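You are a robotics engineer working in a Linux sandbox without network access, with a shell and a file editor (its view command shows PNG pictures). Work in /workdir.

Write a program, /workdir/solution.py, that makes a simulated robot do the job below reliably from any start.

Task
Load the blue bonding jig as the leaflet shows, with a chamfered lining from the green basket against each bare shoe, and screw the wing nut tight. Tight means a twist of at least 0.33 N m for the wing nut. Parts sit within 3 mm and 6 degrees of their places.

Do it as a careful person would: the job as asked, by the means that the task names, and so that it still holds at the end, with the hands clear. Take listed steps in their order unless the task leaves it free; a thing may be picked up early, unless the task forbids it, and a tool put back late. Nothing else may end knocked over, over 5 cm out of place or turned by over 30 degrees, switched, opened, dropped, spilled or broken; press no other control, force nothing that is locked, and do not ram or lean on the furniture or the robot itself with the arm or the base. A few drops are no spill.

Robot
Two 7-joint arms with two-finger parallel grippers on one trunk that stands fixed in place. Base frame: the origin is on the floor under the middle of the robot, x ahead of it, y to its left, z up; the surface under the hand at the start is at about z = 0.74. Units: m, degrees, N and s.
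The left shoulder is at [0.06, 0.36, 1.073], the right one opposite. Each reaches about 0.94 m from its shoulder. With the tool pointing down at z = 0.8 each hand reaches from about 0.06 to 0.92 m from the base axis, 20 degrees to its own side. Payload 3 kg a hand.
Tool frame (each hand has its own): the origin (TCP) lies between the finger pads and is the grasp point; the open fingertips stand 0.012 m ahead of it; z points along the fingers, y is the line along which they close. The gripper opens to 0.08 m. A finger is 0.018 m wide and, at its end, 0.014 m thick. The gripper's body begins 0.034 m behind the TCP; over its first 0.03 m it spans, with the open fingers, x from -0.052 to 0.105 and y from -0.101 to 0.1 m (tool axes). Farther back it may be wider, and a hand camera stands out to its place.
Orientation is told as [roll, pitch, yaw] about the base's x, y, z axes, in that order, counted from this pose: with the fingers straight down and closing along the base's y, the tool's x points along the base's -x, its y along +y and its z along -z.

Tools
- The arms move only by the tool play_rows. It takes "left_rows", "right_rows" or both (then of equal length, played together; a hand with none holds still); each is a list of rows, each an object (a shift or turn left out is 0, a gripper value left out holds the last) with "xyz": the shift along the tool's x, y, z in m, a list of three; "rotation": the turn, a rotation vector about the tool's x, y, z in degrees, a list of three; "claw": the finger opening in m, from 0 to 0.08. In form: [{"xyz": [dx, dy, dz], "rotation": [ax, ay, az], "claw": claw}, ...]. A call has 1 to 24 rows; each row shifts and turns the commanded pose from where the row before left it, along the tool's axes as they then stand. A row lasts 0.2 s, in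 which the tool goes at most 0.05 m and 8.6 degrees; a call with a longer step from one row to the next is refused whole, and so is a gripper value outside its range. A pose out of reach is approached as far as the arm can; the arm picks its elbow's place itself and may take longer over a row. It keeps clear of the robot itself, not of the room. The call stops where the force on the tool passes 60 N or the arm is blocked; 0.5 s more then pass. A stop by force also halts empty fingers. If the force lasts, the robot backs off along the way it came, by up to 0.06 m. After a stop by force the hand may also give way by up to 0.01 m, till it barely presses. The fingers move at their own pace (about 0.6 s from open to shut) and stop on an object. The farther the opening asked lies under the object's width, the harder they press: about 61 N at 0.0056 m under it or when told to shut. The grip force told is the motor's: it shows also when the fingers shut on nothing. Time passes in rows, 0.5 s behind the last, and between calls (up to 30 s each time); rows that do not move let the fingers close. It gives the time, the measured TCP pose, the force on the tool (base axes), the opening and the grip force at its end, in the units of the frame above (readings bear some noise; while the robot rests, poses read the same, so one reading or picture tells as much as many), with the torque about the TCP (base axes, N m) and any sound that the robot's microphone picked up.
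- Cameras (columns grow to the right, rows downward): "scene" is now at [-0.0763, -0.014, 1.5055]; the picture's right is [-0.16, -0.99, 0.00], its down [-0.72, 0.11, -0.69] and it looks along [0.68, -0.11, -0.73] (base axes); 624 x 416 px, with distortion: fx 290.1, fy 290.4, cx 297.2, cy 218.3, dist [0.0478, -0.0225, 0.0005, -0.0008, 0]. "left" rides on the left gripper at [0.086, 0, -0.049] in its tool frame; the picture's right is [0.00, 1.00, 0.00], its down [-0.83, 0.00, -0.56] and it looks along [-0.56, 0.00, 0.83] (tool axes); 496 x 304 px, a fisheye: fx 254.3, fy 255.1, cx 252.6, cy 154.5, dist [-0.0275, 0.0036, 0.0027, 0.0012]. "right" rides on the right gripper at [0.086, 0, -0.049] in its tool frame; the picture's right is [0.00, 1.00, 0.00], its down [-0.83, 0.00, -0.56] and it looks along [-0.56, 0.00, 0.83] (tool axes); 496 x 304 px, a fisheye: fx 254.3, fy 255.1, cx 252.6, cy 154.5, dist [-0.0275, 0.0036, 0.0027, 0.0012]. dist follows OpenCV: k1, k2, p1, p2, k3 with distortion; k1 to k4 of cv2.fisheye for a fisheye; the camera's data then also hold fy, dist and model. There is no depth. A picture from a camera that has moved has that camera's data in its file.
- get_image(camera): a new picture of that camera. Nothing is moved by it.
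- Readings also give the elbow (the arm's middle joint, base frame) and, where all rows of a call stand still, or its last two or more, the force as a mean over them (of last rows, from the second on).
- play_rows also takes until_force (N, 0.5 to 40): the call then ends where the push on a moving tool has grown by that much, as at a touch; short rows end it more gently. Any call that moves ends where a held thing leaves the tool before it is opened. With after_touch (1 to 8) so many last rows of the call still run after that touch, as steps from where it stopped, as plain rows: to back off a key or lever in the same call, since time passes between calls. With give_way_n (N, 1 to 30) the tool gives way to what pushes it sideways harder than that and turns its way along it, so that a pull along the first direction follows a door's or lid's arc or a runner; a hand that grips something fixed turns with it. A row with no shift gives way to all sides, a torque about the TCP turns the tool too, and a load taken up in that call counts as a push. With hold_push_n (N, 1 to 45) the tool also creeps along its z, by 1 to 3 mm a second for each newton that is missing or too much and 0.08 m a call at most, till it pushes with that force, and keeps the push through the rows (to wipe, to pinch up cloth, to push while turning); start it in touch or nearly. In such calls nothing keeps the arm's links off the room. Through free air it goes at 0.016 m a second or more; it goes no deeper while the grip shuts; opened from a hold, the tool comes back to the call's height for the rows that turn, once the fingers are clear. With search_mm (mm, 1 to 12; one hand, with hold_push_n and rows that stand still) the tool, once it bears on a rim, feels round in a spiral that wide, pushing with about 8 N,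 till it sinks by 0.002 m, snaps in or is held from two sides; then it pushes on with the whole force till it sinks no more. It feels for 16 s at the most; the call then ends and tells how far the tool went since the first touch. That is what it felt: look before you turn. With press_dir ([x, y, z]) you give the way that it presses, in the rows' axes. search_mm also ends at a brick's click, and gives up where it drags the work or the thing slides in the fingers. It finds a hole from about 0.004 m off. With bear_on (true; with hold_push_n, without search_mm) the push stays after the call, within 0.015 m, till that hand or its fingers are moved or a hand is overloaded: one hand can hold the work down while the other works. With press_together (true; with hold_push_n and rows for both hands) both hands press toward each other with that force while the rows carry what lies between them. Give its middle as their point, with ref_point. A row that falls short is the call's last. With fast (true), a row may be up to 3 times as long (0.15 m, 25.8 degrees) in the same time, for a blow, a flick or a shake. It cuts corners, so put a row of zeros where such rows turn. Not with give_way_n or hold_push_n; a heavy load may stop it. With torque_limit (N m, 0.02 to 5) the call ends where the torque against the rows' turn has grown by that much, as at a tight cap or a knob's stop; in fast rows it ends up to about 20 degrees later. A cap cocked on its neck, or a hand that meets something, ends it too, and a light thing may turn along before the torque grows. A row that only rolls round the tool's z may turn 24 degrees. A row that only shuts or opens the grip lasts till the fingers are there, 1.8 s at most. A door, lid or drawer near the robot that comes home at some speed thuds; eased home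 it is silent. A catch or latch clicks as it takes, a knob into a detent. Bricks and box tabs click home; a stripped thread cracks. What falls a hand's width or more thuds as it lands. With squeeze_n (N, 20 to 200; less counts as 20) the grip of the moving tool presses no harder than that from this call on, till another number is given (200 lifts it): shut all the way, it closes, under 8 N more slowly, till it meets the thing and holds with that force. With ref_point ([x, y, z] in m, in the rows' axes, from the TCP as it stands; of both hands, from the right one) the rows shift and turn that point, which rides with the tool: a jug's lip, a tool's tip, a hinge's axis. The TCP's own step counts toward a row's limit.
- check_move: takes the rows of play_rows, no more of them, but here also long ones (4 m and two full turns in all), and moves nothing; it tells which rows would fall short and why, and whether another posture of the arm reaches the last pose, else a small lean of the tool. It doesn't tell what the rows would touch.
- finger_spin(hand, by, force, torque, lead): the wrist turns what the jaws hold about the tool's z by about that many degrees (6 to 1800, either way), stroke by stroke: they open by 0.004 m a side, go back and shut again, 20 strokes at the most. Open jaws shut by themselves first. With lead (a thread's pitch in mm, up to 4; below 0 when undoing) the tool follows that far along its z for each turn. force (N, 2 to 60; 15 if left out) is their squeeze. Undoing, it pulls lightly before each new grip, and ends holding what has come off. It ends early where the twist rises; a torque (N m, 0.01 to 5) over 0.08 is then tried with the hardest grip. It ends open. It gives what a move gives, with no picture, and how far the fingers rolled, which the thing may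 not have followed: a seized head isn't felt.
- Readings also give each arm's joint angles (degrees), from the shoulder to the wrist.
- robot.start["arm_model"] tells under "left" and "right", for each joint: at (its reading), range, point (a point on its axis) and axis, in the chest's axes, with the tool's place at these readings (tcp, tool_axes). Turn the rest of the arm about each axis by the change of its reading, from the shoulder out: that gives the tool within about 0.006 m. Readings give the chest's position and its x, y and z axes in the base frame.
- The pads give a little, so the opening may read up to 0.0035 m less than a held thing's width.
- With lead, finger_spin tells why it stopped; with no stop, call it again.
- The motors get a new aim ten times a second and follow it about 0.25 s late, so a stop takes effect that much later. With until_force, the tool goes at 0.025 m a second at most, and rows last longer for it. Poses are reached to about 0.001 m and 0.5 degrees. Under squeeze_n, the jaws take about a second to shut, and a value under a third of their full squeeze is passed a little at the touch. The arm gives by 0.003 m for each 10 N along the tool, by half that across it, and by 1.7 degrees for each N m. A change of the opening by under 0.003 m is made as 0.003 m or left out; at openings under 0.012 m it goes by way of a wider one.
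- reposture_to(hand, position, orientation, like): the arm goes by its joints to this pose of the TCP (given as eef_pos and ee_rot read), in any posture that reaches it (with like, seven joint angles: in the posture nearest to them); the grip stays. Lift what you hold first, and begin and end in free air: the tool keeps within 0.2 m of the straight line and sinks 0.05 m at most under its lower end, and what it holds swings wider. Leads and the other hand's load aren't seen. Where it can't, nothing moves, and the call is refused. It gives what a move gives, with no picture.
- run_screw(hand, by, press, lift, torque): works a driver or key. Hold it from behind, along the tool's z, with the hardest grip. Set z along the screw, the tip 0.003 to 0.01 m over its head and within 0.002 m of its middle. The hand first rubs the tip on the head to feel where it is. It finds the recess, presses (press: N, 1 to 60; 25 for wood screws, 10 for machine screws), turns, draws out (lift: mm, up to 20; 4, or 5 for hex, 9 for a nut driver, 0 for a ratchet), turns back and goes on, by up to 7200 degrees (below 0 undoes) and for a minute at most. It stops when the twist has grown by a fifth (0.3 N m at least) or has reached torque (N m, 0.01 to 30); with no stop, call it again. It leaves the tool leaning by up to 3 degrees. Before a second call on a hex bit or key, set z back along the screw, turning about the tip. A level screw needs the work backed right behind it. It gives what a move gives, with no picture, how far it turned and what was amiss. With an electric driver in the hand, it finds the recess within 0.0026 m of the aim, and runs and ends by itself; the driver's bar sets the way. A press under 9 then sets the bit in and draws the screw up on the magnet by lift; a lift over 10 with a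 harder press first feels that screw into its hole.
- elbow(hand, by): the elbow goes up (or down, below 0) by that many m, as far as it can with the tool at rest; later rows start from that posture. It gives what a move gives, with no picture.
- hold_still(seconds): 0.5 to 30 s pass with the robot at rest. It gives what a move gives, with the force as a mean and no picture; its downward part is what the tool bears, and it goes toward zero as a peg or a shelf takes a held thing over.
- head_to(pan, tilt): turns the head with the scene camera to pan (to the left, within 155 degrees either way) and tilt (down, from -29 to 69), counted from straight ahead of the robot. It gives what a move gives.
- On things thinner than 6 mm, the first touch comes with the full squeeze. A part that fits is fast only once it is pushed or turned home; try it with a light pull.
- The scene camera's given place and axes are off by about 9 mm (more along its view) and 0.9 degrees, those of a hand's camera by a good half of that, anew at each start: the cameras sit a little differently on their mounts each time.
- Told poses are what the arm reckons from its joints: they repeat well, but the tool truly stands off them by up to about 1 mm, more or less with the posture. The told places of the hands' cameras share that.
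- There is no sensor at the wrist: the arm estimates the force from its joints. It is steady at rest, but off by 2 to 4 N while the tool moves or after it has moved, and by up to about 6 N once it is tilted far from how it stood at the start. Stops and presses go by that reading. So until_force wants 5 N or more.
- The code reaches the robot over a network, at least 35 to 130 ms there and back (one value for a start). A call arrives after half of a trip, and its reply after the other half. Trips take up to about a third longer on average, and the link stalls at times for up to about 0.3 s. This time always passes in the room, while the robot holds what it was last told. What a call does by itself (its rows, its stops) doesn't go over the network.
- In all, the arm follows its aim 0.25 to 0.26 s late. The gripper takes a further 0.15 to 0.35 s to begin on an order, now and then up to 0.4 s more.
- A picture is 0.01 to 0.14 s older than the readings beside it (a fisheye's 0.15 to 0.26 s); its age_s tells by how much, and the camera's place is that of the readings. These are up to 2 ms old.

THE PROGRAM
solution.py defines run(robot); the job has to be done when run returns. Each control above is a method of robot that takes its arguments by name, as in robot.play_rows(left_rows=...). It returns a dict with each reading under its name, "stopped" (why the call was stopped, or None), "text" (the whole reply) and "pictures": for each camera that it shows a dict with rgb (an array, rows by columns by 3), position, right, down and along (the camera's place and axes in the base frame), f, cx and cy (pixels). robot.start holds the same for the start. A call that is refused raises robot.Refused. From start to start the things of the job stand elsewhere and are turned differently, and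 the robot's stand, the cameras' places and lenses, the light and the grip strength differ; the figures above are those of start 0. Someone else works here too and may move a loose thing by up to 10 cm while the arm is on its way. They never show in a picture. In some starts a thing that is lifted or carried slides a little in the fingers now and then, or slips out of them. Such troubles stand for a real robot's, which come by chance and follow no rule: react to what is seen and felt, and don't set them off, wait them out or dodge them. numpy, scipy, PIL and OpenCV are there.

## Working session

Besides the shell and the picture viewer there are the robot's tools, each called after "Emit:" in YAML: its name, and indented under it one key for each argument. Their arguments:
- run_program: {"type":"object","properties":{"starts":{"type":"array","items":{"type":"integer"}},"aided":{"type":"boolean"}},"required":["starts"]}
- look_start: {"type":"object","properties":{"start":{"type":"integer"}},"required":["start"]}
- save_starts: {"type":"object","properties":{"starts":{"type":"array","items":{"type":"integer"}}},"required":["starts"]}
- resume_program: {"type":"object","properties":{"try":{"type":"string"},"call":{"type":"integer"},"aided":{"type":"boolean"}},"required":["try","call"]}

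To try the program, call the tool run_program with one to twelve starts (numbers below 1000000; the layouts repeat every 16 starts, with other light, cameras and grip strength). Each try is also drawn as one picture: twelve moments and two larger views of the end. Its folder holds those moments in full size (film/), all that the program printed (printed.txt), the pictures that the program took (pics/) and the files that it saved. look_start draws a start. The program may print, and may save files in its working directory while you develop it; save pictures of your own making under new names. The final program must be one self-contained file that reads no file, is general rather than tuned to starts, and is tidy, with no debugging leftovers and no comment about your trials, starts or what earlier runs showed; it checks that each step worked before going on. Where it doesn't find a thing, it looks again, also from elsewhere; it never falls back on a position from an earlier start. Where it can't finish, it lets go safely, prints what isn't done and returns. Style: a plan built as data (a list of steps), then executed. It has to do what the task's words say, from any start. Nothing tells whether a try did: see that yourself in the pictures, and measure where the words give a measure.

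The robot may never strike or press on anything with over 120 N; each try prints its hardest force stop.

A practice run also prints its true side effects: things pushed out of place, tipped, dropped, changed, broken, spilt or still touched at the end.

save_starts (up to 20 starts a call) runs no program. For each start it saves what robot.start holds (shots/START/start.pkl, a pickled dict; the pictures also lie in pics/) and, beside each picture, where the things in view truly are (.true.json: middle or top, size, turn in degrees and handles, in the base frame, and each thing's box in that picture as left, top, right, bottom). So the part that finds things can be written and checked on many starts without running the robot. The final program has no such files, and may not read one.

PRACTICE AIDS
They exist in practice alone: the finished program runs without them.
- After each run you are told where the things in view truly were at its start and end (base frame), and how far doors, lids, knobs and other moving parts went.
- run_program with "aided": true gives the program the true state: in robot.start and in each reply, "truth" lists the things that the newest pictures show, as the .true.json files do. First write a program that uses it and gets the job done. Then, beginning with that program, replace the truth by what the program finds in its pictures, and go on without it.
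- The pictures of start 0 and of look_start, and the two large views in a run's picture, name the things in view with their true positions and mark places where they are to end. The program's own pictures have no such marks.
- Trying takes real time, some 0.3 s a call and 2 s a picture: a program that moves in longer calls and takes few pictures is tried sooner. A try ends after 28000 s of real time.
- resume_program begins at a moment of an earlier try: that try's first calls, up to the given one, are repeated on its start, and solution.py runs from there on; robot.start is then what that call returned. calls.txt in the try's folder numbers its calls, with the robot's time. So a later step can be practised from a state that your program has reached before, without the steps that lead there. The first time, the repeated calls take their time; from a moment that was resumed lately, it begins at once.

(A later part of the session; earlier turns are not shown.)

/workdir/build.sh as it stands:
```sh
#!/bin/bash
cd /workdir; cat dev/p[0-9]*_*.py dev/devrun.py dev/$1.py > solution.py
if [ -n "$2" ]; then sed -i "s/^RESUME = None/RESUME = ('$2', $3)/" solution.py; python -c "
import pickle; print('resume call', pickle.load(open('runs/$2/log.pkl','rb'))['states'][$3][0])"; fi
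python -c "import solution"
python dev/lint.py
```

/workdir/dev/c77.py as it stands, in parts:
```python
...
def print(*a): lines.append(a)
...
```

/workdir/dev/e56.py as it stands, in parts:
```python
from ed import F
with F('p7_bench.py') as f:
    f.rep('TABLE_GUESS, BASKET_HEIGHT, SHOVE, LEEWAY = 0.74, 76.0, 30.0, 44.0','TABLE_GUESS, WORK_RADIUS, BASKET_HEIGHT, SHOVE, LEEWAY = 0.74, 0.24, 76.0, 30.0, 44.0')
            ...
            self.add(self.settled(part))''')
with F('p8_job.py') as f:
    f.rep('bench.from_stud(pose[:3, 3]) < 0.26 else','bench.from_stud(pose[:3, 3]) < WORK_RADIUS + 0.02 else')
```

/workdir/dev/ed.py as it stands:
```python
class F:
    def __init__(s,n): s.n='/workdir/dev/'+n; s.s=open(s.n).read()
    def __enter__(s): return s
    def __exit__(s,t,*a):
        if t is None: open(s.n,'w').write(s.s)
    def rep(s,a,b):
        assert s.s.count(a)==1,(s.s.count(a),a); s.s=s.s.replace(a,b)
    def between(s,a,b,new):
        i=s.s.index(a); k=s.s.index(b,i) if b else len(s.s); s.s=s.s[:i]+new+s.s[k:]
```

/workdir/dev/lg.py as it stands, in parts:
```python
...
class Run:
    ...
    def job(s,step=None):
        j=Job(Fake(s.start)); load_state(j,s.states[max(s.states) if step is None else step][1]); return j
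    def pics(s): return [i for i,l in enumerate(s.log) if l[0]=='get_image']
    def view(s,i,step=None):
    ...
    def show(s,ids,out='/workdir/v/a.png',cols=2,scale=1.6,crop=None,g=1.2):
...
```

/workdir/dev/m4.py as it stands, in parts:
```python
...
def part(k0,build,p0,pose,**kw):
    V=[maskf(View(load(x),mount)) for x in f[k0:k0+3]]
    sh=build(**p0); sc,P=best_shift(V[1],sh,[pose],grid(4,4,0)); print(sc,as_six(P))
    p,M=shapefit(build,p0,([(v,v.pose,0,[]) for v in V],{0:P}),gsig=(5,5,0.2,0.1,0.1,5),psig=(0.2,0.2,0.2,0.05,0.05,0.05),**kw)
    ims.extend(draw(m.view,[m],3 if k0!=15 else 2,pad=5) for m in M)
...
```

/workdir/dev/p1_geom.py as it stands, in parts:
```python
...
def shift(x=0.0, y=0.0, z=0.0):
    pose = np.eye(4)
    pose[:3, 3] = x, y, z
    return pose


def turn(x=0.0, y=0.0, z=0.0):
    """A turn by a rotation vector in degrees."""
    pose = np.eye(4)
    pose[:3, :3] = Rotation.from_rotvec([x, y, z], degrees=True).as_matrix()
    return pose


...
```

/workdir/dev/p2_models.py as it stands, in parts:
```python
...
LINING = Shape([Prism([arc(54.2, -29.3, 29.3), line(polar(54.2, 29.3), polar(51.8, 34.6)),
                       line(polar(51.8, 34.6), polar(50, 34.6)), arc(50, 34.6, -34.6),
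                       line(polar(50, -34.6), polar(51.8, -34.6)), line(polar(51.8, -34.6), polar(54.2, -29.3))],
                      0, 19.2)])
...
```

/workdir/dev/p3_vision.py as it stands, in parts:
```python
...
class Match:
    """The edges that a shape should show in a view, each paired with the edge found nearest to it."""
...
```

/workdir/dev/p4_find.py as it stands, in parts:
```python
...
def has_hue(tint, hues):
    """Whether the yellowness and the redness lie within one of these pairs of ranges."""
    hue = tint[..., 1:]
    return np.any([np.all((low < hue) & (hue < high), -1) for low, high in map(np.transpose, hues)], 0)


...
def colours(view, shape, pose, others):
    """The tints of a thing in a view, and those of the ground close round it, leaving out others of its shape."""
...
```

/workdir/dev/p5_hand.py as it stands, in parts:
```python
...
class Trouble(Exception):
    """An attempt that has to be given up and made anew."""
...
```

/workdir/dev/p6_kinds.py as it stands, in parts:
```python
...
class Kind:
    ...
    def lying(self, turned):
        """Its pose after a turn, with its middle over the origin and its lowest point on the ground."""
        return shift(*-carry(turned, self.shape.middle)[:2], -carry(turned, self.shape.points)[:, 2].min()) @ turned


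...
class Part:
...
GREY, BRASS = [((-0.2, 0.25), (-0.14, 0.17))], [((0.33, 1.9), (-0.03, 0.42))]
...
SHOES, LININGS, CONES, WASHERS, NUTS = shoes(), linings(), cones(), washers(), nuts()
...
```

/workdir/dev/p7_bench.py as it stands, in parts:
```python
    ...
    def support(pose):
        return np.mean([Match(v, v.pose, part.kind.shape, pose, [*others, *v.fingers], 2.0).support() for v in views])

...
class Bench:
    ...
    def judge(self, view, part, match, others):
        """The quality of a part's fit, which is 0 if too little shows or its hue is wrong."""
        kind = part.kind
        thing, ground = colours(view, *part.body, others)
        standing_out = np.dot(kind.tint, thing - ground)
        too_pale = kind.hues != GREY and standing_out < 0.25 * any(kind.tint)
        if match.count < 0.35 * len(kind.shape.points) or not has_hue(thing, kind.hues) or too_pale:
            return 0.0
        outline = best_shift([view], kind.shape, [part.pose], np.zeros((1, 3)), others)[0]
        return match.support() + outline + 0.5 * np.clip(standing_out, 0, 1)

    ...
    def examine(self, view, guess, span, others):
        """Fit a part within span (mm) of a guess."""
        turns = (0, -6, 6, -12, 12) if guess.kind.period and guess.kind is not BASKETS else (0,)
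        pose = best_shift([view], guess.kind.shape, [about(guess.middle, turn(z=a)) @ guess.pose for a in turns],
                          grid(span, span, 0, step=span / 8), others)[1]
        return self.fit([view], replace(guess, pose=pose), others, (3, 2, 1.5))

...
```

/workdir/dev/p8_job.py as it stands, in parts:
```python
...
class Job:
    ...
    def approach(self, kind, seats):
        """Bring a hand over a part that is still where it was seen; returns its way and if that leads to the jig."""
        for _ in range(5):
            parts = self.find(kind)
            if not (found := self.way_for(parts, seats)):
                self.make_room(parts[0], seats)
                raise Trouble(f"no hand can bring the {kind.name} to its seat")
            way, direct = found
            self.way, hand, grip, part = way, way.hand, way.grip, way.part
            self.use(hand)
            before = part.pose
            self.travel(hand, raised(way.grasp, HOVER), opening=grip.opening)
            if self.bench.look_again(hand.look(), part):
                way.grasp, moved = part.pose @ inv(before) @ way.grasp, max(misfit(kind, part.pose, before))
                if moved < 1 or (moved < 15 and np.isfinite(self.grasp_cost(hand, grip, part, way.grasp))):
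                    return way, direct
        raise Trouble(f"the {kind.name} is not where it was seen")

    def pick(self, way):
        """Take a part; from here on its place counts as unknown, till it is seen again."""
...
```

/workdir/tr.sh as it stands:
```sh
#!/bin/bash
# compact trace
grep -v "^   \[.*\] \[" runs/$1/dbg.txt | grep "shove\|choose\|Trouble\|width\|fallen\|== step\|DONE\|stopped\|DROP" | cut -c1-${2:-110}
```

Emit:
run_program:
  starts: [138,139,141,142]

```text
start 138: the program ran to its end; ended at 1512 s after 709 calls; force stops 0; side effects: none; picture: runs/068_start138/film.png
truly, at the start (base frame, m): clamp ring middle [0.836, 0.004, 0.754], turned 121.0 degrees; spreader cone middle [0.695, 0.203, 0.761], turned 85.0 degrees; chamfered lining middle [0.472, 0.215, 0.76], turned 39.0 degrees; bare clutch shoe middle [0.531, 0.042, 0.757], turned 138.0 degrees; chamfered lining middle [0.504, 0.261, 0.76], turned 46.0 degrees; bare clutch shoe middle [0.683, -0.037, 0.757], turned -51.0 degrees; chamfered lining middle [0.55, 0.293, 0.76], turned 53.0 degrees; bare clutch shoe middle [0.753, -0.162, 0.757], turned 33.0 degrees; thick washer middle [0.567, -0.012, 0.761], turned 126.0 degrees; wing nut middle [0.768, 0.114, 0.759], turned -40.0 degrees; washer rest middle [0.567, -0.012, 0.753], turned -54.0 degrees; green basket middle [0.508, 0.259, 0.785], turned 45.0 degrees; leaflet middle [0.89, 0.301, 0.88], turned -50.0 degrees
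truly, at the end (base frame, m): clamp ring middle [0.657, 0.1, 0.768], turned 94.0 degrees; spreader cone middle [0.657, 0.101, 0.781], turned 72.0 degrees; chamfered lining middle [0.624, 0.065, 0.771], turned -133.0 degrees; bare clutch shoe middle [0.687, 0.093, 0.771], turned -13.0 degrees; chamfered lining middle [0.702, 0.09, 0.771], turned -12.0 degrees; bare clutch shoe middle [0.634, 0.077, 0.771], turned -133.0 degrees; chamfered lining middle [0.643, 0.146, 0.771], turned 106.0 degrees; bare clutch shoe middle [0.646, 0.131, 0.771], turned 107.0 degrees; thick washer middle [0.656, 0.101, 0.796], turned -27.0 degrees; wing nut middle [0.656, 0.1, 0.809], turned 165.0 degrees; door lever middle [0.577, 0.896, 1.028], turned to -0.0 degrees (shut 0.0, open 40.0); door middle [0.367, 1.093, 1.006], turned to 0.0 degrees (shut 0.0, open 100.0)
truly, parts that move: door lever turns from 0 (shut) to 40 (open) degrees: -0 at the start, -0 to -0 on the way, -0 at the end; door turns from 0 (shut) to 100 (open) degrees: 0 at the start, 0 to 0 on the way, 0 at the end; brown mailer left inner wall turns from 90 (shut) to 0 (open) degrees: 0 at the start, 0 to 0 on the way, 0 at the end; brown mailer left wall top turns from 90 (shut) to 0 (open) degrees: 0 at the start, 0 to 0 on the way, 0 at the end; brown mailer left front ear turns from 90 (shut) to 0 (open) degrees: -0 at the start, -0 to -0 on the way, -0 at the end; brown mailer left outer wall turns from 90 (shut) to 0 (open) degrees: 0 at the start, 0 to 0 on the way, 0 at the end; brown mailer left back ear turns from 90 (shut) to 0 (open) degrees: 0 at the start, 0 to 0 on the way, 0 at the end
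Trouble: the lining slipped from the fingers.
Trouble: the lining slipped from the fingers.
Trouble: no grip brings the lining to its seat.
Trouble: the washer slipped from the fingers.
Trouble: the washer has moved.
Trouble: the wing nut slipped from the fingers.
Trouble: no grip brings the wing nut to its seat.
ALL DONE

start 139: the program ran to its end; ended at 1118 s after 562 calls; force stops 0; side effects: none; picture: runs/068_start139/film.png
truly, at the start (base frame, m): clamp ring middle [0.775, -0.111, 0.738], turned 28.0 degrees; spreader cone middle [0.656, 0.119, 0.744], turned -133.0 degrees; chamfered lining middle [0.382, 0.129, 0.744], turned 30.0 degrees; bare clutch shoe middle [0.594, -0.13, 0.741], turned 67.0 degrees; chamfered lining middle [0.42, 0.17, 0.744], turned 37.0 degrees; bare clutch shoe middle [0.667, -0.199, 0.741], turned 37.0 degrees; chamfered lining middle [0.471, 0.194, 0.744], turned 44.0 degrees; bare clutch shoe middle [0.689, -0.339, 0.741], turned -129.0 degrees; thick washer middle [0.444, -0.034, 0.745], turned 160.0 degrees; wing nut middle [0.664, -0.065, 0.742], turned 30.0 degrees; green basket middle [0.425, 0.167, 0.769], turned 36.0 degrees; red-taped bundle middle [0.793, -0.265, 0.741], turned 117.0 degrees; washer rest middle [0.444, -0.034, 0.737], turned -20.0 degrees; leaflet middle [0.858, 0.169, 0.864], turned -50.0 degrees; blue-taped bundle middle [0.92, -0.23, 0.741], turned -61.0 degrees
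truly, at the end (base frame, m): clamp ring middle [0.583, 0.017, 0.752], turned 51.0 degrees; spreader cone middle [0.582, 0.018, 0.765], turned -64.0 degrees; chamfered lining middle [0.545, -0.011, 0.755], turned -144.0 degrees; bare clutch shoe middle [0.578, 0.05, 0.755], turned 99.0 degrees; chamfered lining middle [0.626, 0.001, 0.755], turned -21.0 degrees; bare clutch shoe middle [0.612, 0.005, 0.755], turned -22.0 degrees; chamfered lining middle [0.577, 0.065, 0.755], turned 97.0 degrees; bare clutch shoe middle [0.557, -0.003, 0.755], turned -141.0 degrees; thick washer middle [0.582, 0.017, 0.78], turned -177.0 degrees; wing nut middle [0.582, 0.017, 0.793], turned 174.0 degrees; door lever middle [0.622, 0.816, 1.012], turned to -0.0 degrees (shut 0.0, open 40.0); door middle [0.442, 1.042, 0.99], turned to 0.0 degrees (shut 0.0, open 100.0)
truly, parts that move: door lever turns from 0 (shut) to 40 (open) degrees: -0 at the start, -0 to -0 on the way, -0 at the end; door turns from 0 (shut) to 100 (open) degrees: 0 at the start, 0 to 0 on the way, 0 at the end; brown mailer left inner wall turns from 90 (shut) to 0 (open) degrees: 0 at the start, 0 to 0 on the way, 0 at the end; brown mailer left wall top turns from 90 (shut) to 0 (open) degrees: 0 at the start, 0 to 0 on the way, 0 at the end; brown mailer left front ear turns from 90 (shut) to 0 (open) degrees: -0 at the start, -0 to -0 on the way, -0 at the end; brown mailer left outer wall turns from 90 (shut) to 0 (open) degrees: 0 at the start, 0 to 0 on the way, 0 at the end; brown mailer left back ear turns from 90 (shut) to 0 (open) degrees: 0 at the start, 0 to 0 on the way, 0 at the end
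Trouble: the lining slipped from the fingers.
Trouble: the lining is not on its seat.
Trouble: the lining is not where it was seen.
Trouble: the lining slipped from the fingers.
Trouble: the washer slipped from the fingers.
Trouble: no hand can bring the washer to its seat.
Trouble: the wing nut slipped from the fingers.
ALL DONE

start 141: the program ran to its end; ended at 1729 s after 734 calls; force stops 0; side effects: none; picture: runs/068_start141/film.png
truly, at the start (base frame, m): clamp ring middle [0.836, -0.004, 0.752], turned -117.0 degrees; spreader cone middle [0.658, 0.194, 0.759], turned 94.0 degrees; chamfered lining middle [0.391, 0.173, 0.758], turned 41.0 degrees; bare clutch shoe middle [0.649, -0.043, 0.755], turned 115.0 degrees; chamfered lining middle [0.421, 0.22, 0.758], turned 48.0 degrees; bare clutch shoe middle [0.698, -0.12, 0.755], turned -42.0 degrees; chamfered lining middle [0.465, 0.254, 0.758], turned 55.0 degrees; bare clutch shoe middle [0.766, -0.158, 0.755], turned -41.0 degrees; thick washer middle [0.496, 0.045, 0.759], turned 129.0 degrees; wing nut middle [0.735, 0.135, 0.757], turned 8.0 degrees; green basket middle [0.425, 0.218, 0.783], turned 47.0 degrees; washer rest middle [0.496, 0.045, 0.751], turned -51.0 degrees
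truly, at the end (base frame, m): clamp ring middle [0.635, 0.077, 0.766], turned -176.0 degrees; spreader cone middle [0.636, 0.078, 0.779], turned 80.0 degrees; chamfered lining middle [0.621, 0.122, 0.769], turned 108.0 degrees; bare clutch shoe middle [0.626, 0.108, 0.769], turned 108.0 degrees; chamfered lining middle [0.681, 0.067, 0.769], turned -14.0 degrees; bare clutch shoe middle [0.667, 0.07, 0.769], turned -12.0 degrees; chamfered lining middle [0.604, 0.043, 0.769], turned -133.0 degrees; bare clutch shoe middle [0.614, 0.053, 0.769], turned -133.0 degrees; thick washer middle [0.635, 0.077, 0.794], turned 124.0 degrees; wing nut middle [0.635, 0.078, 0.808], turned 173.0 degrees; door middle [0.332, 1.067, 1.004], turned to 0.0 degrees (shut 0.0, open 100.0)
truly, parts that move: door lever turns from 0 (shut) to 40 (open) degrees: -0 at the start, -0 to -0 on the way, -0 at the end; door turns from 0 (shut) to 100 (open) degrees: 0 at the start, 0 to 0 on the way, 0 at the end; brown mailer left inner wall turns from 90 (shut) to 0 (open) degrees: 0 at the start, 0 to 0 on the way, 0 at the end; brown mailer left wall top turns from 90 (shut) to 0 (open) degrees: 0 at the start, 0 to 0 on the way, 0 at the end; brown mailer left outer wall turns from 90 (shut) to 0 (open) degrees: 0 at the start, 0 to 0 on the way, 0 at the end; brown mailer left front ear turns from 90 (shut) to 0 (open) degrees: -0 at the start, -0 to -0 on the way, -0 at the end; brown mailer left back ear turns from 90 (shut) to 0 (open) degrees: 0 at the start, 0 to 0 on the way, 0 at the end
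Trouble: the lining slipped from the fingers.
Trouble: no hand can bring the lining to its seat.
Trouble: the lining is not where it was seen.
Trouble: the lining is not where it was seen.
Trouble: the lining slipped from the fingers.
Trouble: the washer slipped from the fingers.
Trouble: the wing nut slipped from the fingers.
ALL DONE

start 142: the program ran to its end; ended at 1347 s after 657 calls; force stops 0; side effects: none; picture: runs/068_start142/film.png
truly, at the start (base frame, m): clamp ring middle [0.592, -0.239, 0.749], turned -45.0 degrees; spreader cone middle [0.617, 0.044, 0.755], turned 65.0 degrees; chamfered lining middle [0.444, 0.215, 0.755], turned -5.0 degrees; bare clutch shoe middle [0.424, -0.167, 0.752], turned -89.0 degrees; chamfered lining middle [0.499, 0.226, 0.755], turned 2.0 degrees; bare clutch shoe middle [0.349, -0.213, 0.752], turned -1.0 degrees; chamfered lining middle [0.554, 0.217, 0.755], turned 9.0 degrees; bare clutch shoe middle [0.437, -0.274, 0.752], turned 135.0 degrees; thick washer middle [0.371, -0.075, 0.756], turned 96.0 degrees; wing nut middle [0.64, -0.086, 0.753], turned -50.0 degrees; green basket middle [0.5, 0.221, 0.78], turned 1.0 degrees; washer rest middle [0.371, -0.075, 0.748], turned -84.0 degrees; red-taped bundle middle [0.471, -0.367, 0.752], turned 77.0 degrees; leaflet middle [0.811, 0.084, 0.874], turned -94.0 degrees; blue-taped bundle middle [0.591, -0.421, 0.752], turned -101.0 degrees
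truly, at the end (base frame, m): clamp ring middle [0.489, -0.014, 0.763], turned -16.0 degrees; spreader cone middle [0.489, -0.014, 0.776], turned 31.0 degrees; chamfered lining middle [0.514, 0.025, 0.765], turned 58.0 degrees; bare clutch shoe middle [0.505, -0.043, 0.766], turned -60.0 degrees; chamfered lining middle [0.512, -0.056, 0.765], turned -61.0 degrees; bare clutch shoe middle [0.506, 0.013, 0.766], turned 59.0 degrees; chamfered lining middle [0.443, -0.013, 0.765], turned 178.0 degrees; bare clutch shoe middle [0.457, -0.014, 0.766], turned 179.0 degrees; thick washer middle [0.489, -0.015, 0.791], turned 19.0 degrees; wing nut middle [0.49, -0.015, 0.804], turned 159.0 degrees; brown mailer front wall middle [0.336, -0.651, 0.743], turned to 0.0 degrees (shut 90.0, open 0.0); brown mailer right front ear middle [0.335, -0.77, 0.743], turned to -0.0 degrees (shut 90.0, open 0.0); brown mailer middle [0.424, -0.653, 0.743], turned -91.0 degrees; brown mailer left front ear middle [0.34, -0.532, 0.743], turned to -0.0 degrees (shut 90.0, open 0.0); brown mailer right outer wall middle [0.421, -0.778, 0.743], turned to 0.0 degrees (shut 90.0, open 0.0); brown mailer left outer wall middle [0.426, -0.528, 0.743], turned to 0.0 degrees (shut 90.0, open 0.0)
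truly, parts that move: brown mailer front wall turns from 90 (shut) to 0 (open) degrees: 0 at the start, 0 to 0 on the way, 0 at the end; brown mailer right front ear turns from 90 (shut) to 0 (open) degrees: -0 at the start, -0 to -0 on the way, -0 at the end; brown mailer left front ear turns from 90 (shut) to 0 (open) degrees: -0 at the start, -0 to -0 on the way, -0 at the end; brown mailer right outer wall turns from 90 (shut) to 0 (open) degrees: 0 at the start, 0 to 0 on the way, 0 at the end; brown mailer left outer wall turns from 90 (shut) to 0 (open) degrees: 0 at the start, 0 to 0 on the way, 0 at the end; brown mailer left inner wall turns from 90 (shut) to 0 (open) degrees: 0 at the start, 0 to 0 on the way, 0 at the end; brown mailer left wall top turns from 90 (shut) to 0 (open) degrees: 0 at the start, 0 to 0 on the way, 0 at the end; brown mailer left lid wing turns from 90 (shut) to 0 (open) degrees: 0 at the start, 0 to 0 on the way, 0 at the end
Trouble: the lining slipped from the fingers.
Trouble: the left arm was held up: stopped in row 6 (left hand): the held thing left the tool; the commanded pose is now the measured one.
Trouble: the lining slipped from the fingers.
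Trouble: the washer slipped from the fingers.
Trouble: the wing nut slipped from the fingers.
Trouble: no hand can bring the wing nut to its seat.
Trouble: no hand can bring the wing nut to its seat.
Trouble: no hand can bring the wing nut to its seat.
ALL DONE
```

```bash
cd /workdir; mkdir -p bak/l; cp dev/p*.py bak/l/; ./tr.sh 068_start138 100 | sed -n '/step 8/,$p' | grep -v "width" | cut -c1-72; echo; ./tr.sh 068_start142 100 | sed -n '/step 11/,$p' | grep -v width | cut -c1-80
```

```text
== step 8 stand the third lining between a shoe and the ring call 187 cp
DBG choose right [48.8   0.    8.05] 68 lean 90 90 15 15
DBG fallen 1.57 [746. -50. 753.] 90; 1.56 [746. -50. 753.] 90; 1.55 [746
DBG choose right [45.12  0.    7.48] 68 lean 90 15 45 30
DBG fallen 1.90 [746. -55. 757.] 0; 1.89 [746. -55. 757.] 0; 1.89 [746. 
DBG choose right [51.7  0.  11. ] 22 lean 0 0 0 0
DBG DROP lining at [ -15.48 -139.69   59.45] lean 31
Trouble: the lining slipped from the fingers.
DBG fallen 1.68 [819.   2. 753.] 91; 1.67 [819.   2. 753.] 89; 1.58 [820
DBG choose left [48.54 -0.    7.3 ] 68 lean 90 15 23 53
DBG fallen 1.79 [752. -52. 753.] 90; 1.79 [752. -52. 753.] 90; 1.78 [752
DBG choose right [48.95  0.   10.38] 68 lean 90 90 8 8
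DBG fallen 1.59 [745. -50. 754.] 91; 1.58 [745. -50. 754.] 89; 1.47 [743
DBG choose left [45.77 -0.    8.45] 68 lean 90 15 23 53
DBG choose right [48.95  0.   10.38] 68 lean 90 90 8 8
DBG fallen 1.49 [746. -51. 754.] 90; 1.48 [746. -51. 754.] 90; 1.43 [743
DBG choose left [48.54 -0.    7.3 ] 68 lean 90 15 22 53
Trouble: no grip brings the lining to its seat.
DBG fallen 2.00 [741. -50. 756.] 1; 2.00 [741. -50. 756.] 1; 2.00 [741. 
DBG choose right [51.7   0.   12.25] 22 lean 0 0 12 12
== step 9 put the spreader cone on the stud call 428 cpu 252
DBG choose left [ 0.    0.   19.34] 44 lean 0 0 8 8
== step 10 put the washer on the cone call 449 cpu 257
DBG choose left [ 0.  0. -4.] 44 lean 0 0 0 0
DBG DROP washer at [-86.73 -13.74  85.83] lean 49
Trouble: the washer slipped from the fingers.
DBG fallen 1.50 [602. -24. 750.] 4; 1.22 [655. 101. 793.] 6!; 0.96 [650.
DBG choose left [0.  0.  0.4] 44 lean 0 0 0 0
Trouble: the washer has moved.
DBG fallen 1.63 [602. -24. 750.] 6; 0.87 [678.  69. 781.] 22; 0.80 [675.
DBG choose left [0.  0.  0.4] 44 lean 6 0 6 0
DBG choose left [0.  0.  0.4] 44 lean 9 0 9 0
DBG choose left [0.   0.   1.24] 44 lean 10 0 3 8
== step 11 start the wing nut on its thread call 509 cpu 271
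DBG choose left [0. 0. 7.] 62 lean 0 0 0 0
DBG DROP wing nut at [ 78.92 -52.27  77.48] lean 19
Trouble: the wing nut slipped from the fingers.
DBG fallen 1.71 [804. 201. 754.] 125; 1.69 [805. 201. 754.] 126; 1.05 [8
DBG choose left [-0.   -2.47 15.47] 59 lean 125 125 10 10
DBG fallen 1.57 [762. -19. 755.] 125; 1.55 [762. -19. 755.] 126; 1.31 [7
DBG choose right [-0.   -2.47 15.47] 59 lean 125 125 10 10
DBG fallen 1.67 [762. -20. 756.] 126; 1.66 [762. -20. 756.] 127; 1.43 [7
DBG choose right [-0.   -2.78 15.13] 59 lean 125 125 2 3
DBG fallen 1.59 [761. -20. 756.] 125; 1.51 [762. -20. 756.] 125; 1.31 [7
DBG choose right [-0.   -3.99  9.49] 59 lean 125 46 27 51
Trouble: no grip brings the wing nut to its seat.
DBG fallen 1.73 [752. -33. 759.] 1; 1.71 [752. -33. 759.] 0; 1.28 [752. 
DBG choose right [0. 0. 3.] 36 lean 0 0 0 0
== step 12 screw the wing nut tight call 648 cpu 319
   [699] stopped: stopped in row 8 (right hand): the torque grew by the 
   [701] stopped: stopped in row 5 (right hand): the torque grew by the 
ALL DONE

== step 11 start the wing nut on its thread call 453 cpu 215
DBG choose right [-0.   -1.55  7.2 ] 59 lean 0 0 16 15
DBG fallen 1.65 [ 488. -180.  752.] 1; 1.63 [ 488. -180.  751.] 5; 1.38 [ 488. -
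DBG choose right [0. 0. 3.] 36 lean 0 0 0 0
DBG DROP wing nut at [   7.47 -116.24   79.03] lean 19
Trouble: the wing nut slipped from the fingers.
DBG fallen 1.40 [524. -85. 754.] 105!; 1.33 [521. -86. 756.] 91!; 1.27 [518. -94
DBG fallen 1.73 [523. -90. 759.] 157; 1.46 [521. -93. 761.] 144; 1.40 [524. -85.
DBG choose right [-0.   -0.91 16.38] 59 lean 157 125 14 40
DBG choose right [-0.   -0.91 16.38] 59 lean 157 125 14 40
DBG shove wing nut right False [-26.29 -14.46   0.  ] [0. 0.] [547.67 -76.37 780
DBG shoved [-0.07  0.26 -0.47] [-0.1 -3.4  0.3] 0.0
Trouble: no hand can bring the wing nut to its seat.
DBG fallen 1.81 [ 510. -112.  749.] 124; 1.75 [ 510. -112.  749.] 124; 1.71 [ 50
DBG choose left [-0.   -3.99  9.49] 59 lean 125 46 27 51
DBG shove wing nut right False [-26.29 -14.46   0.  ] [0. 0.] [ 541.   -101.73  
DBG shoved [-0.31  0.01  1.14] [ 0.4 -1.1  1.1] 0.0
Trouble: no hand can bring the wing nut to its seat.
DBG fallen 1.68 [ 482. -122.  749.] 126; 1.65 [ 482. -122.  749.] 126; 1.34 [ 48
DBG choose left [-0.   -3.99  9.49] 59 lean 125 46 28 51
DBG choose left [-0.   -3.99  9.49] 59 lean 125 46 28 51
DBG shove wing nut right False [ 25.66 -15.54   0.  ] [0. 0.] [444.95 -99.83 755
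DBG shoved [ 0.07 -0.56 -1.07] [-1.9 -1.  -0.4] 0.0
Trouble: no hand can bring the wing nut to its seat.
DBG fallen 1.74 [ 505. -136.  749.] 127; 1.72 [ 505. -136.  749.] 127; 1.48 [ 50
DBG choose left [-0.   -3.99  9.49] 59 lean 125 46 28 51
DBG fallen 1.86 [ 498. -157.  753.] 1; 1.84 [ 498. -157.  753.] 1; 1.36 [ 498. -
DBG choose left [0. 0. 3.] 36 lean 0 0 0 0
   [584] stopped: stopped in row 5 (left hand): the force on the tool changed by
   [590] stopped: stopped in row 7 (left hand): the force on the tool changed by
== step 12 screw the wing nut tight call 596 cpu 376
   [647] stopped: stopped in row 8 (left hand): the torque grew by the amount as
   [649] stopped: stopped in row 4 (left hand): the torque grew by the amount as
ALL DONE
```

```bash
cd /workdir; grep -v "^   \[" runs/068_start141/dbg.txt | sed -n '/step 8/,/step 9/p' | grep "choose\|again\|fallen\|Trouble\|shove\|width" | cut -c1-80 | head -70
```

```text
DBG choose right [ 49.91 -17.18   9.6 ] 32 lean 90 90 12 8
DBG again lining 1.82 [ 0.01 -1.36 -0.16  0.95 -0.09  3.  ]
DBG choose right [49.86 17.96  9.6 ] 32 lean 90 90 22 15
DBG choose right [49.86 17.96  9.6 ] 32 lean 90 90 22 15
DBG shove lining right False [-28.64  -8.92   0.  ] [0. 0.] [518.46 236.16 766.0
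DBG shoved [ 0.21 -0.05 -0.53] [-0.2  2.7  0.8] 0.0
Trouble: no hand can bring the lining to its seat.
DBG fallen 1.61 [458. 215. 754.] 90; 1.60 [458. 215. 754.] 90; 1.60 [458. 216. 7
DBG choose right [ 49.86 -17.96   9.6 ] 32 lean 90 90 15 15
DBG again lining 1.78 [ 0.02 -0.57 -0.06 -1.24  0.   -0.  ]
DBG width 19.2
DBG fallen 1.58 [759. -43. 751.] 91; 1.57 [759. -43. 751.] 89; 1.50 [759. -43. 7
DBG choose left [48.54 -0.    7.3 ] 68 lean 90 15 23 53
DBG again lining 0.0 [ 0.08  0.64  0.72 -0.18  0.    0.  ]
DBG fallen 1.54 [760. -42. 750.] 92; 1.53 [760. -42. 750.] 88; 1.37 [757. -40. 7
DBG choose left [48.54 -0.    7.3 ] 68 lean 90 15 23 53
DBG again lining 0.0 [ 0.07  0.87 -0.51 -0.58  0.    0.  ]
DBG fallen 1.62 [759. -42. 751.] 92; 1.62 [759. -42. 751.] 88; 1.54 [757. -42. 7
DBG choose left [48.54 -0.    7.3 ] 68 lean 90 15 23 53
DBG again lining 0.0 [ 0.08 -0.33 -0.15  0.85  0.    0.  ]
DBG fallen 1.60 [759. -41. 751.] 91; 1.59 [759. -41. 751.] 89; 1.49 [756. -41. 7
DBG choose left [48.54 -0.    7.3 ] 68 lean 90 15 23 53
DBG again lining 0.0 [ 0.14 -0.42 -0.02  0.45 -0.    0.  ]
DBG fallen 1.56 [759. -41. 751.] 90; 1.56 [759. -41. 751.] 90; 1.43 [757. -41. 7
DBG choose left [48.54 -0.    7.3 ] 68 lean 90 15 23 53
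DBG again lining 0.0 [ 0.11 -0.3   0.05  0.69  0.   -0.  ]
Trouble: the lining is not where it was seen.
DBG fallen 1.54 [759. -42. 751.] 91; 1.53 [759. -42. 751.] 91; 1.53 [756. -41. 7
DBG choose left [48.54 -0.    7.3 ] 68 lean 90 15 23 53
DBG again lining 0.0 [ 0.14  0.18  0.29 -0.97 -0.    0.  ]
DBG fallen 1.52 [759. -41. 751.] 91; 1.51 [757. -41. 752.] 91; 1.51 [759. -41. 7
DBG choose left [48.54 -0.    7.3 ] 68 lean 90 15 23 53
DBG again lining 0.0 [ 0.16 -0.11 -0.63  0.33 -0.   -0.  ]
DBG fallen 1.58 [759. -41. 751.] 92; 1.58 [759. -41. 751.] 88; 1.52 [756. -41. 7
DBG choose left [48.54 -0.    7.3 ] 68 lean 90 15 23 53
DBG again lining 0.0 [ 0.15  0.74 -0.18 -0.65 -0.    0.  ]
DBG fallen 1.56 [759. -42. 751.] 91; 1.54 [759. -42. 751.] 89; 1.53 [759. -41. 7
DBG choose left [48.54 -0.    7.3 ] 68 lean 90 15 23 53
DBG again lining 0.0 [ 0.17  0.84  1.21 -0.94 -0.    0.  ]
DBG fallen 1.53 [759. -42. 751.] 91; 1.52 [759. -42. 751.] 89; 1.50 [760. -42. 7
DBG choose left [48.54 -0.    7.3 ] 68 lean 90 15 23 53
DBG again lining 0.0 [ 0.1  -0.23 -0.05 -0.36  0.    0.  ]
Trouble: the lining is not where it was seen.
DBG fallen 1.56 [759. -41. 751.] 91; 1.55 [757. -41. 751.] 88; 1.55 [757. -41. 7
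DBG choose left [45.12  0.    7.48] 68 lean 90 15 45 30
DBG again lining 1.34 [-0.   -0.17 -0.87 -0.18  0.   -0.  ]
DBG width 58.3
DBG fallen 1.86 [751. -43. 755.] 0; 1.86 [751. -43. 755.] 0; 1.85 [751. -43. 755
DBG choose right [51.7   0.   11.63] 22 lean 0 0 8 6
DBG again lining 1.9 [ 0.33 -1.37  0.1  -0.   -0.   -0.38]
DBG width 3.7
Trouble: the lining slipped from the fingers.
DBG fallen 1.55 [826. -55. 752.] 89; 1.55 [826. -55. 752.] 91; 1.53 [826. -54. 7
DBG choose right [48.8  -0.   11.15] 68 lean 90 90 15 15
DBG again lining 1.47 [-0.02  0.58  1.41  0.71  0.   -0.  ]
DBG width 58.3
DBG fallen 1.44 [757. -44. 752.] 91; 1.44 [757. -44. 752.] 89; 1.43 [757. -44. 7
DBG fallen 1.44 [757. -44. 752.] 91; 1.44 [757. -44. 752.] 89; 1.43 [757. -44. 7
DBG fallen 1.44 [757. -44. 752.] 91; 1.44 [757. -44. 752.] 89; 1.43 [757. -44. 7
DBG choose right [45.12  0.    7.48] 68 lean 90 15 45 30
DBG again lining 1.39 [-0.01 -0.88 -0.43 -0.7   0.   -0.  ]
DBG width 58.3
DBG fallen 1.71 [755. -48. 755.] 1; 1.70 [755. -48. 755.] 1; 1.54 [756. -48. 754
DBG choose right [51.7  0.  11. ] 22 lean 0 0 0 0
DBG again lining 1.85 [ 0.39  0.55 -0.06 -0.   -0.   -0.24]
DBG width 3.7
```

```bash
cd /workdir/dev; export OMP_NUM_THREADS=1; grep -B1 "again lining 0.0" ../runs/068_start141/dbg.txt | head -2; grep -c "again .* 0.0 " ../runs/0[4-6]*/dbg.txt | grep -v ":0"; cat > c103.py <<'E'
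from lg import *
r=Run('068_start141'); j=r.job(9); b=j.bench
i=int([l for l in os.popen('grep -B1 "again lining 0.0" ../runs/068_start141/dbg.txt')][0].split(']')[0].split('[')[1])
i=max(k for k in r.pics() if k<=i); print(i)
v=r.view(i,9); r.show([i,i+2],scale=1.8)
best=max((b.examine(v,Part(LININGS,shift(0.759,-0.042,b.table)@LININGS.lying(turn(z=y)@turn(y=90))),10,[]) for y in range(0,180,15)),key=lambda p:Match(v,v.pose,*p.body,v.fingers,2.0).support())
m=Match(v,v.pose,*best.body,v.fingers,2.0); print(m.support(),m.count,len(LINING.points),colours(v,*best.body,[]))
E
python c103.py
```

```text
   [240] picture
DBG again lining 0.0 [ 0.08  0.64  0.72 -0.18  0.    0.  ]
../runs/050_start80/dbg.txt:14
../runs/053_start85/dbg.txt:1
../runs/053_start90/dbg.txt:1
../runs/053_start91/dbg.txt:1
../runs/056_start101/dbg.txt:1
../runs/057_start101/dbg.txt:2
../runs/059_start107/dbg.txt:5
../runs/059_start108/dbg.txt:6
../runs/059_start110/dbg.txt:1
../runs/059_start111/dbg.txt:1
../runs/067_start141/dbg.txt:50
../runs/068_start139/dbg.txt:5
../runs/068_start141/dbg.txt:10
240
0.9069767441860465 344 470 [[-0.19  0.16  0.19]
 [-0.07  0.09  0.06]]
```

View /workdir/v/a.png

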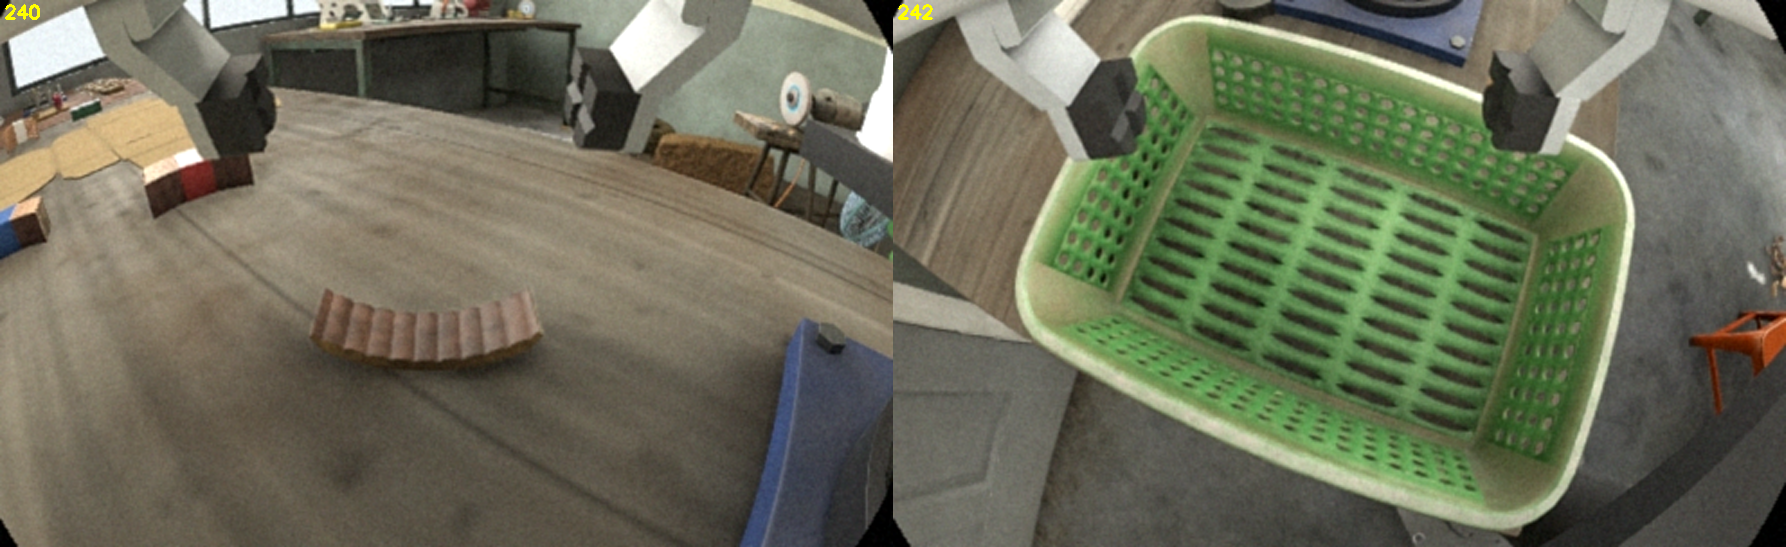

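```bash
cd /workdir/dev; export OMP_NUM_THREADS=1; cat > e57.py <<'E'
from ed import F
with F('p7_bench.py') as f:
    f.rep('too_pale = kind.hues != GREY and standing_out < 0.25 * any(kind.tint)','too_pale = kind.hues != GREY and standing_out < 0.25 * any(kind.tint) and match.support() < 0.72')
with F('p8_job.py') as f:
    f.rep('''                    return way, direct
        raise Trouble(f"the {kind.name} is not where''','''                    return way, direct
            else:
                self.failures.append(way)
        raise Trouble(f"the {kind.name} is not where''')
E
python e57.py; for n in 068_start139 059_start107 059_start108; do grep -B4 "again .* 0.0 " ../runs/$n/dbg.txt | tail -5 | cut -c1-100; echo; done
```

```text
   [257] picture
DBG fallen 1.59 [ 612. -177.  737.] 90; 1.58 [ 612. -177.  737.] 90; 1.57 [ 612. -177.  737.] 90;
DBG choose right [48.54 -0.    7.3 ] 68 lean 90 15 22 53
   [259] picture
DBG again lining 0.0 [ 0.11  0.05 -0.63 -0.03 -0.   -0.  ]

   [257] picture
DBG fallen 1.71 [ 600. -186.  736.] 90; 1.71 [ 600. -186.  736.] 90; 1.55 [ 598. -187.  736.] 89;
DBG choose right [48.5 -0.   7.3] 68 lean 90 15 22 53
   [259] picture
DBG again lining 0.0 [ 0.1  0.1  0.2  0.4  0.  -0. ]

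   [519] picture
DBG fallen 1.57 [ 760. -177.  745.] 90; 1.56 [ 760. -177.  745.] 90; 1.38 [ 858. -296.  755.] 4;
DBG choose right [48.5 -0.   7.3] 68 lean 90 15 22 53
   [521] picture
DBG again lining 0.0 [ 0.1 -0.3 -0.1  0.6  0.  -0. ]
```

```bash
cd /workdir/dev; export OMP_NUM_THREADS=1; cat > c103.py <<'E'
from lg import *
for n,i,xy in (('068_start141',240,(0.759,-0.042)),('068_start139',259,(0.612,-0.177)),('059_start107',259,(0.6,-0.186)),('059_start108',521,(0.76,-0.177))):
    r=Run(n); j=r.job(7); b=j.bench
    v=r.view(i,99)
    best=max((b.examine(v,Part(LININGS,shift(*xy,b.table)@LININGS.lying(turn(z=y)@turn(y=90))),10,[]) for y in range(0,180,15)),key=lambda p:Match(v,v.pose,*p.body,v.fingers,2.0).support())
    m=Match(v,v.pose,*best.body,v.fingers,2.0); print(n,round(best.quality,2),round(m.support(),2),m.count,colours(v,*best.body,[]).ravel())
E
python c103.py
```

```text
068_start141 1.5 0.91 344 [-0.19  0.16  0.19 -0.07  0.09  0.06]
068_start139 1.76 0.98 344 [-0.43  0.09  0.22  0.01  0.19  0.02]
059_start107 0.0 0.94 344 [0.13 0.1  0.14 0.25 0.03 0.05]
059_start108 1.47 0.91 344 [-0.26  0.08  0.18 -0.21  0.09  0.09]
```

```bash
cd /workdir/dev; export OMP_NUM_THREADS=1; cat > e58.py <<'E'
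from ed import F
with F('p7_bench.py') as f:
    f.between('''        """The quality of a part's fit, which''','''            return 0.0
        outline''','''        """The quality of a part's fit; 0 if too little shows, or its edges are too unclear for a doubtful colour."""
        kind = part.kind
        thing, ground = colours(view, *part.body, others)
        standing_out = np.dot(kind.tint, thing - ground)
        pale = kind.hues != GREY and standing_out < 0.25 * any(kind.tint)
        needed = 0.72 * pale if has_hue(thing, kind.hues) else 0.88
        if match.count < 0.35 * len(kind.shape.points) or match.support() < needed:
''')
E
python e58.py; python c103.py; cd ..; ./build.sh t9
```

```text
068_start141 1.5 0.91 344 [-0.19  0.16  0.19 -0.07  0.09  0.06]
068_start139 1.76 0.98 344 [-0.43  0.09  0.22  0.01  0.19  0.02]
059_start107 1.55 0.94 344 [0.13 0.1  0.14 0.25 0.03 0.05]
059_start108 1.47 0.91 344 [-0.26  0.08  0.18 -0.21  0.09  0.09]
unused {'WING'}
```

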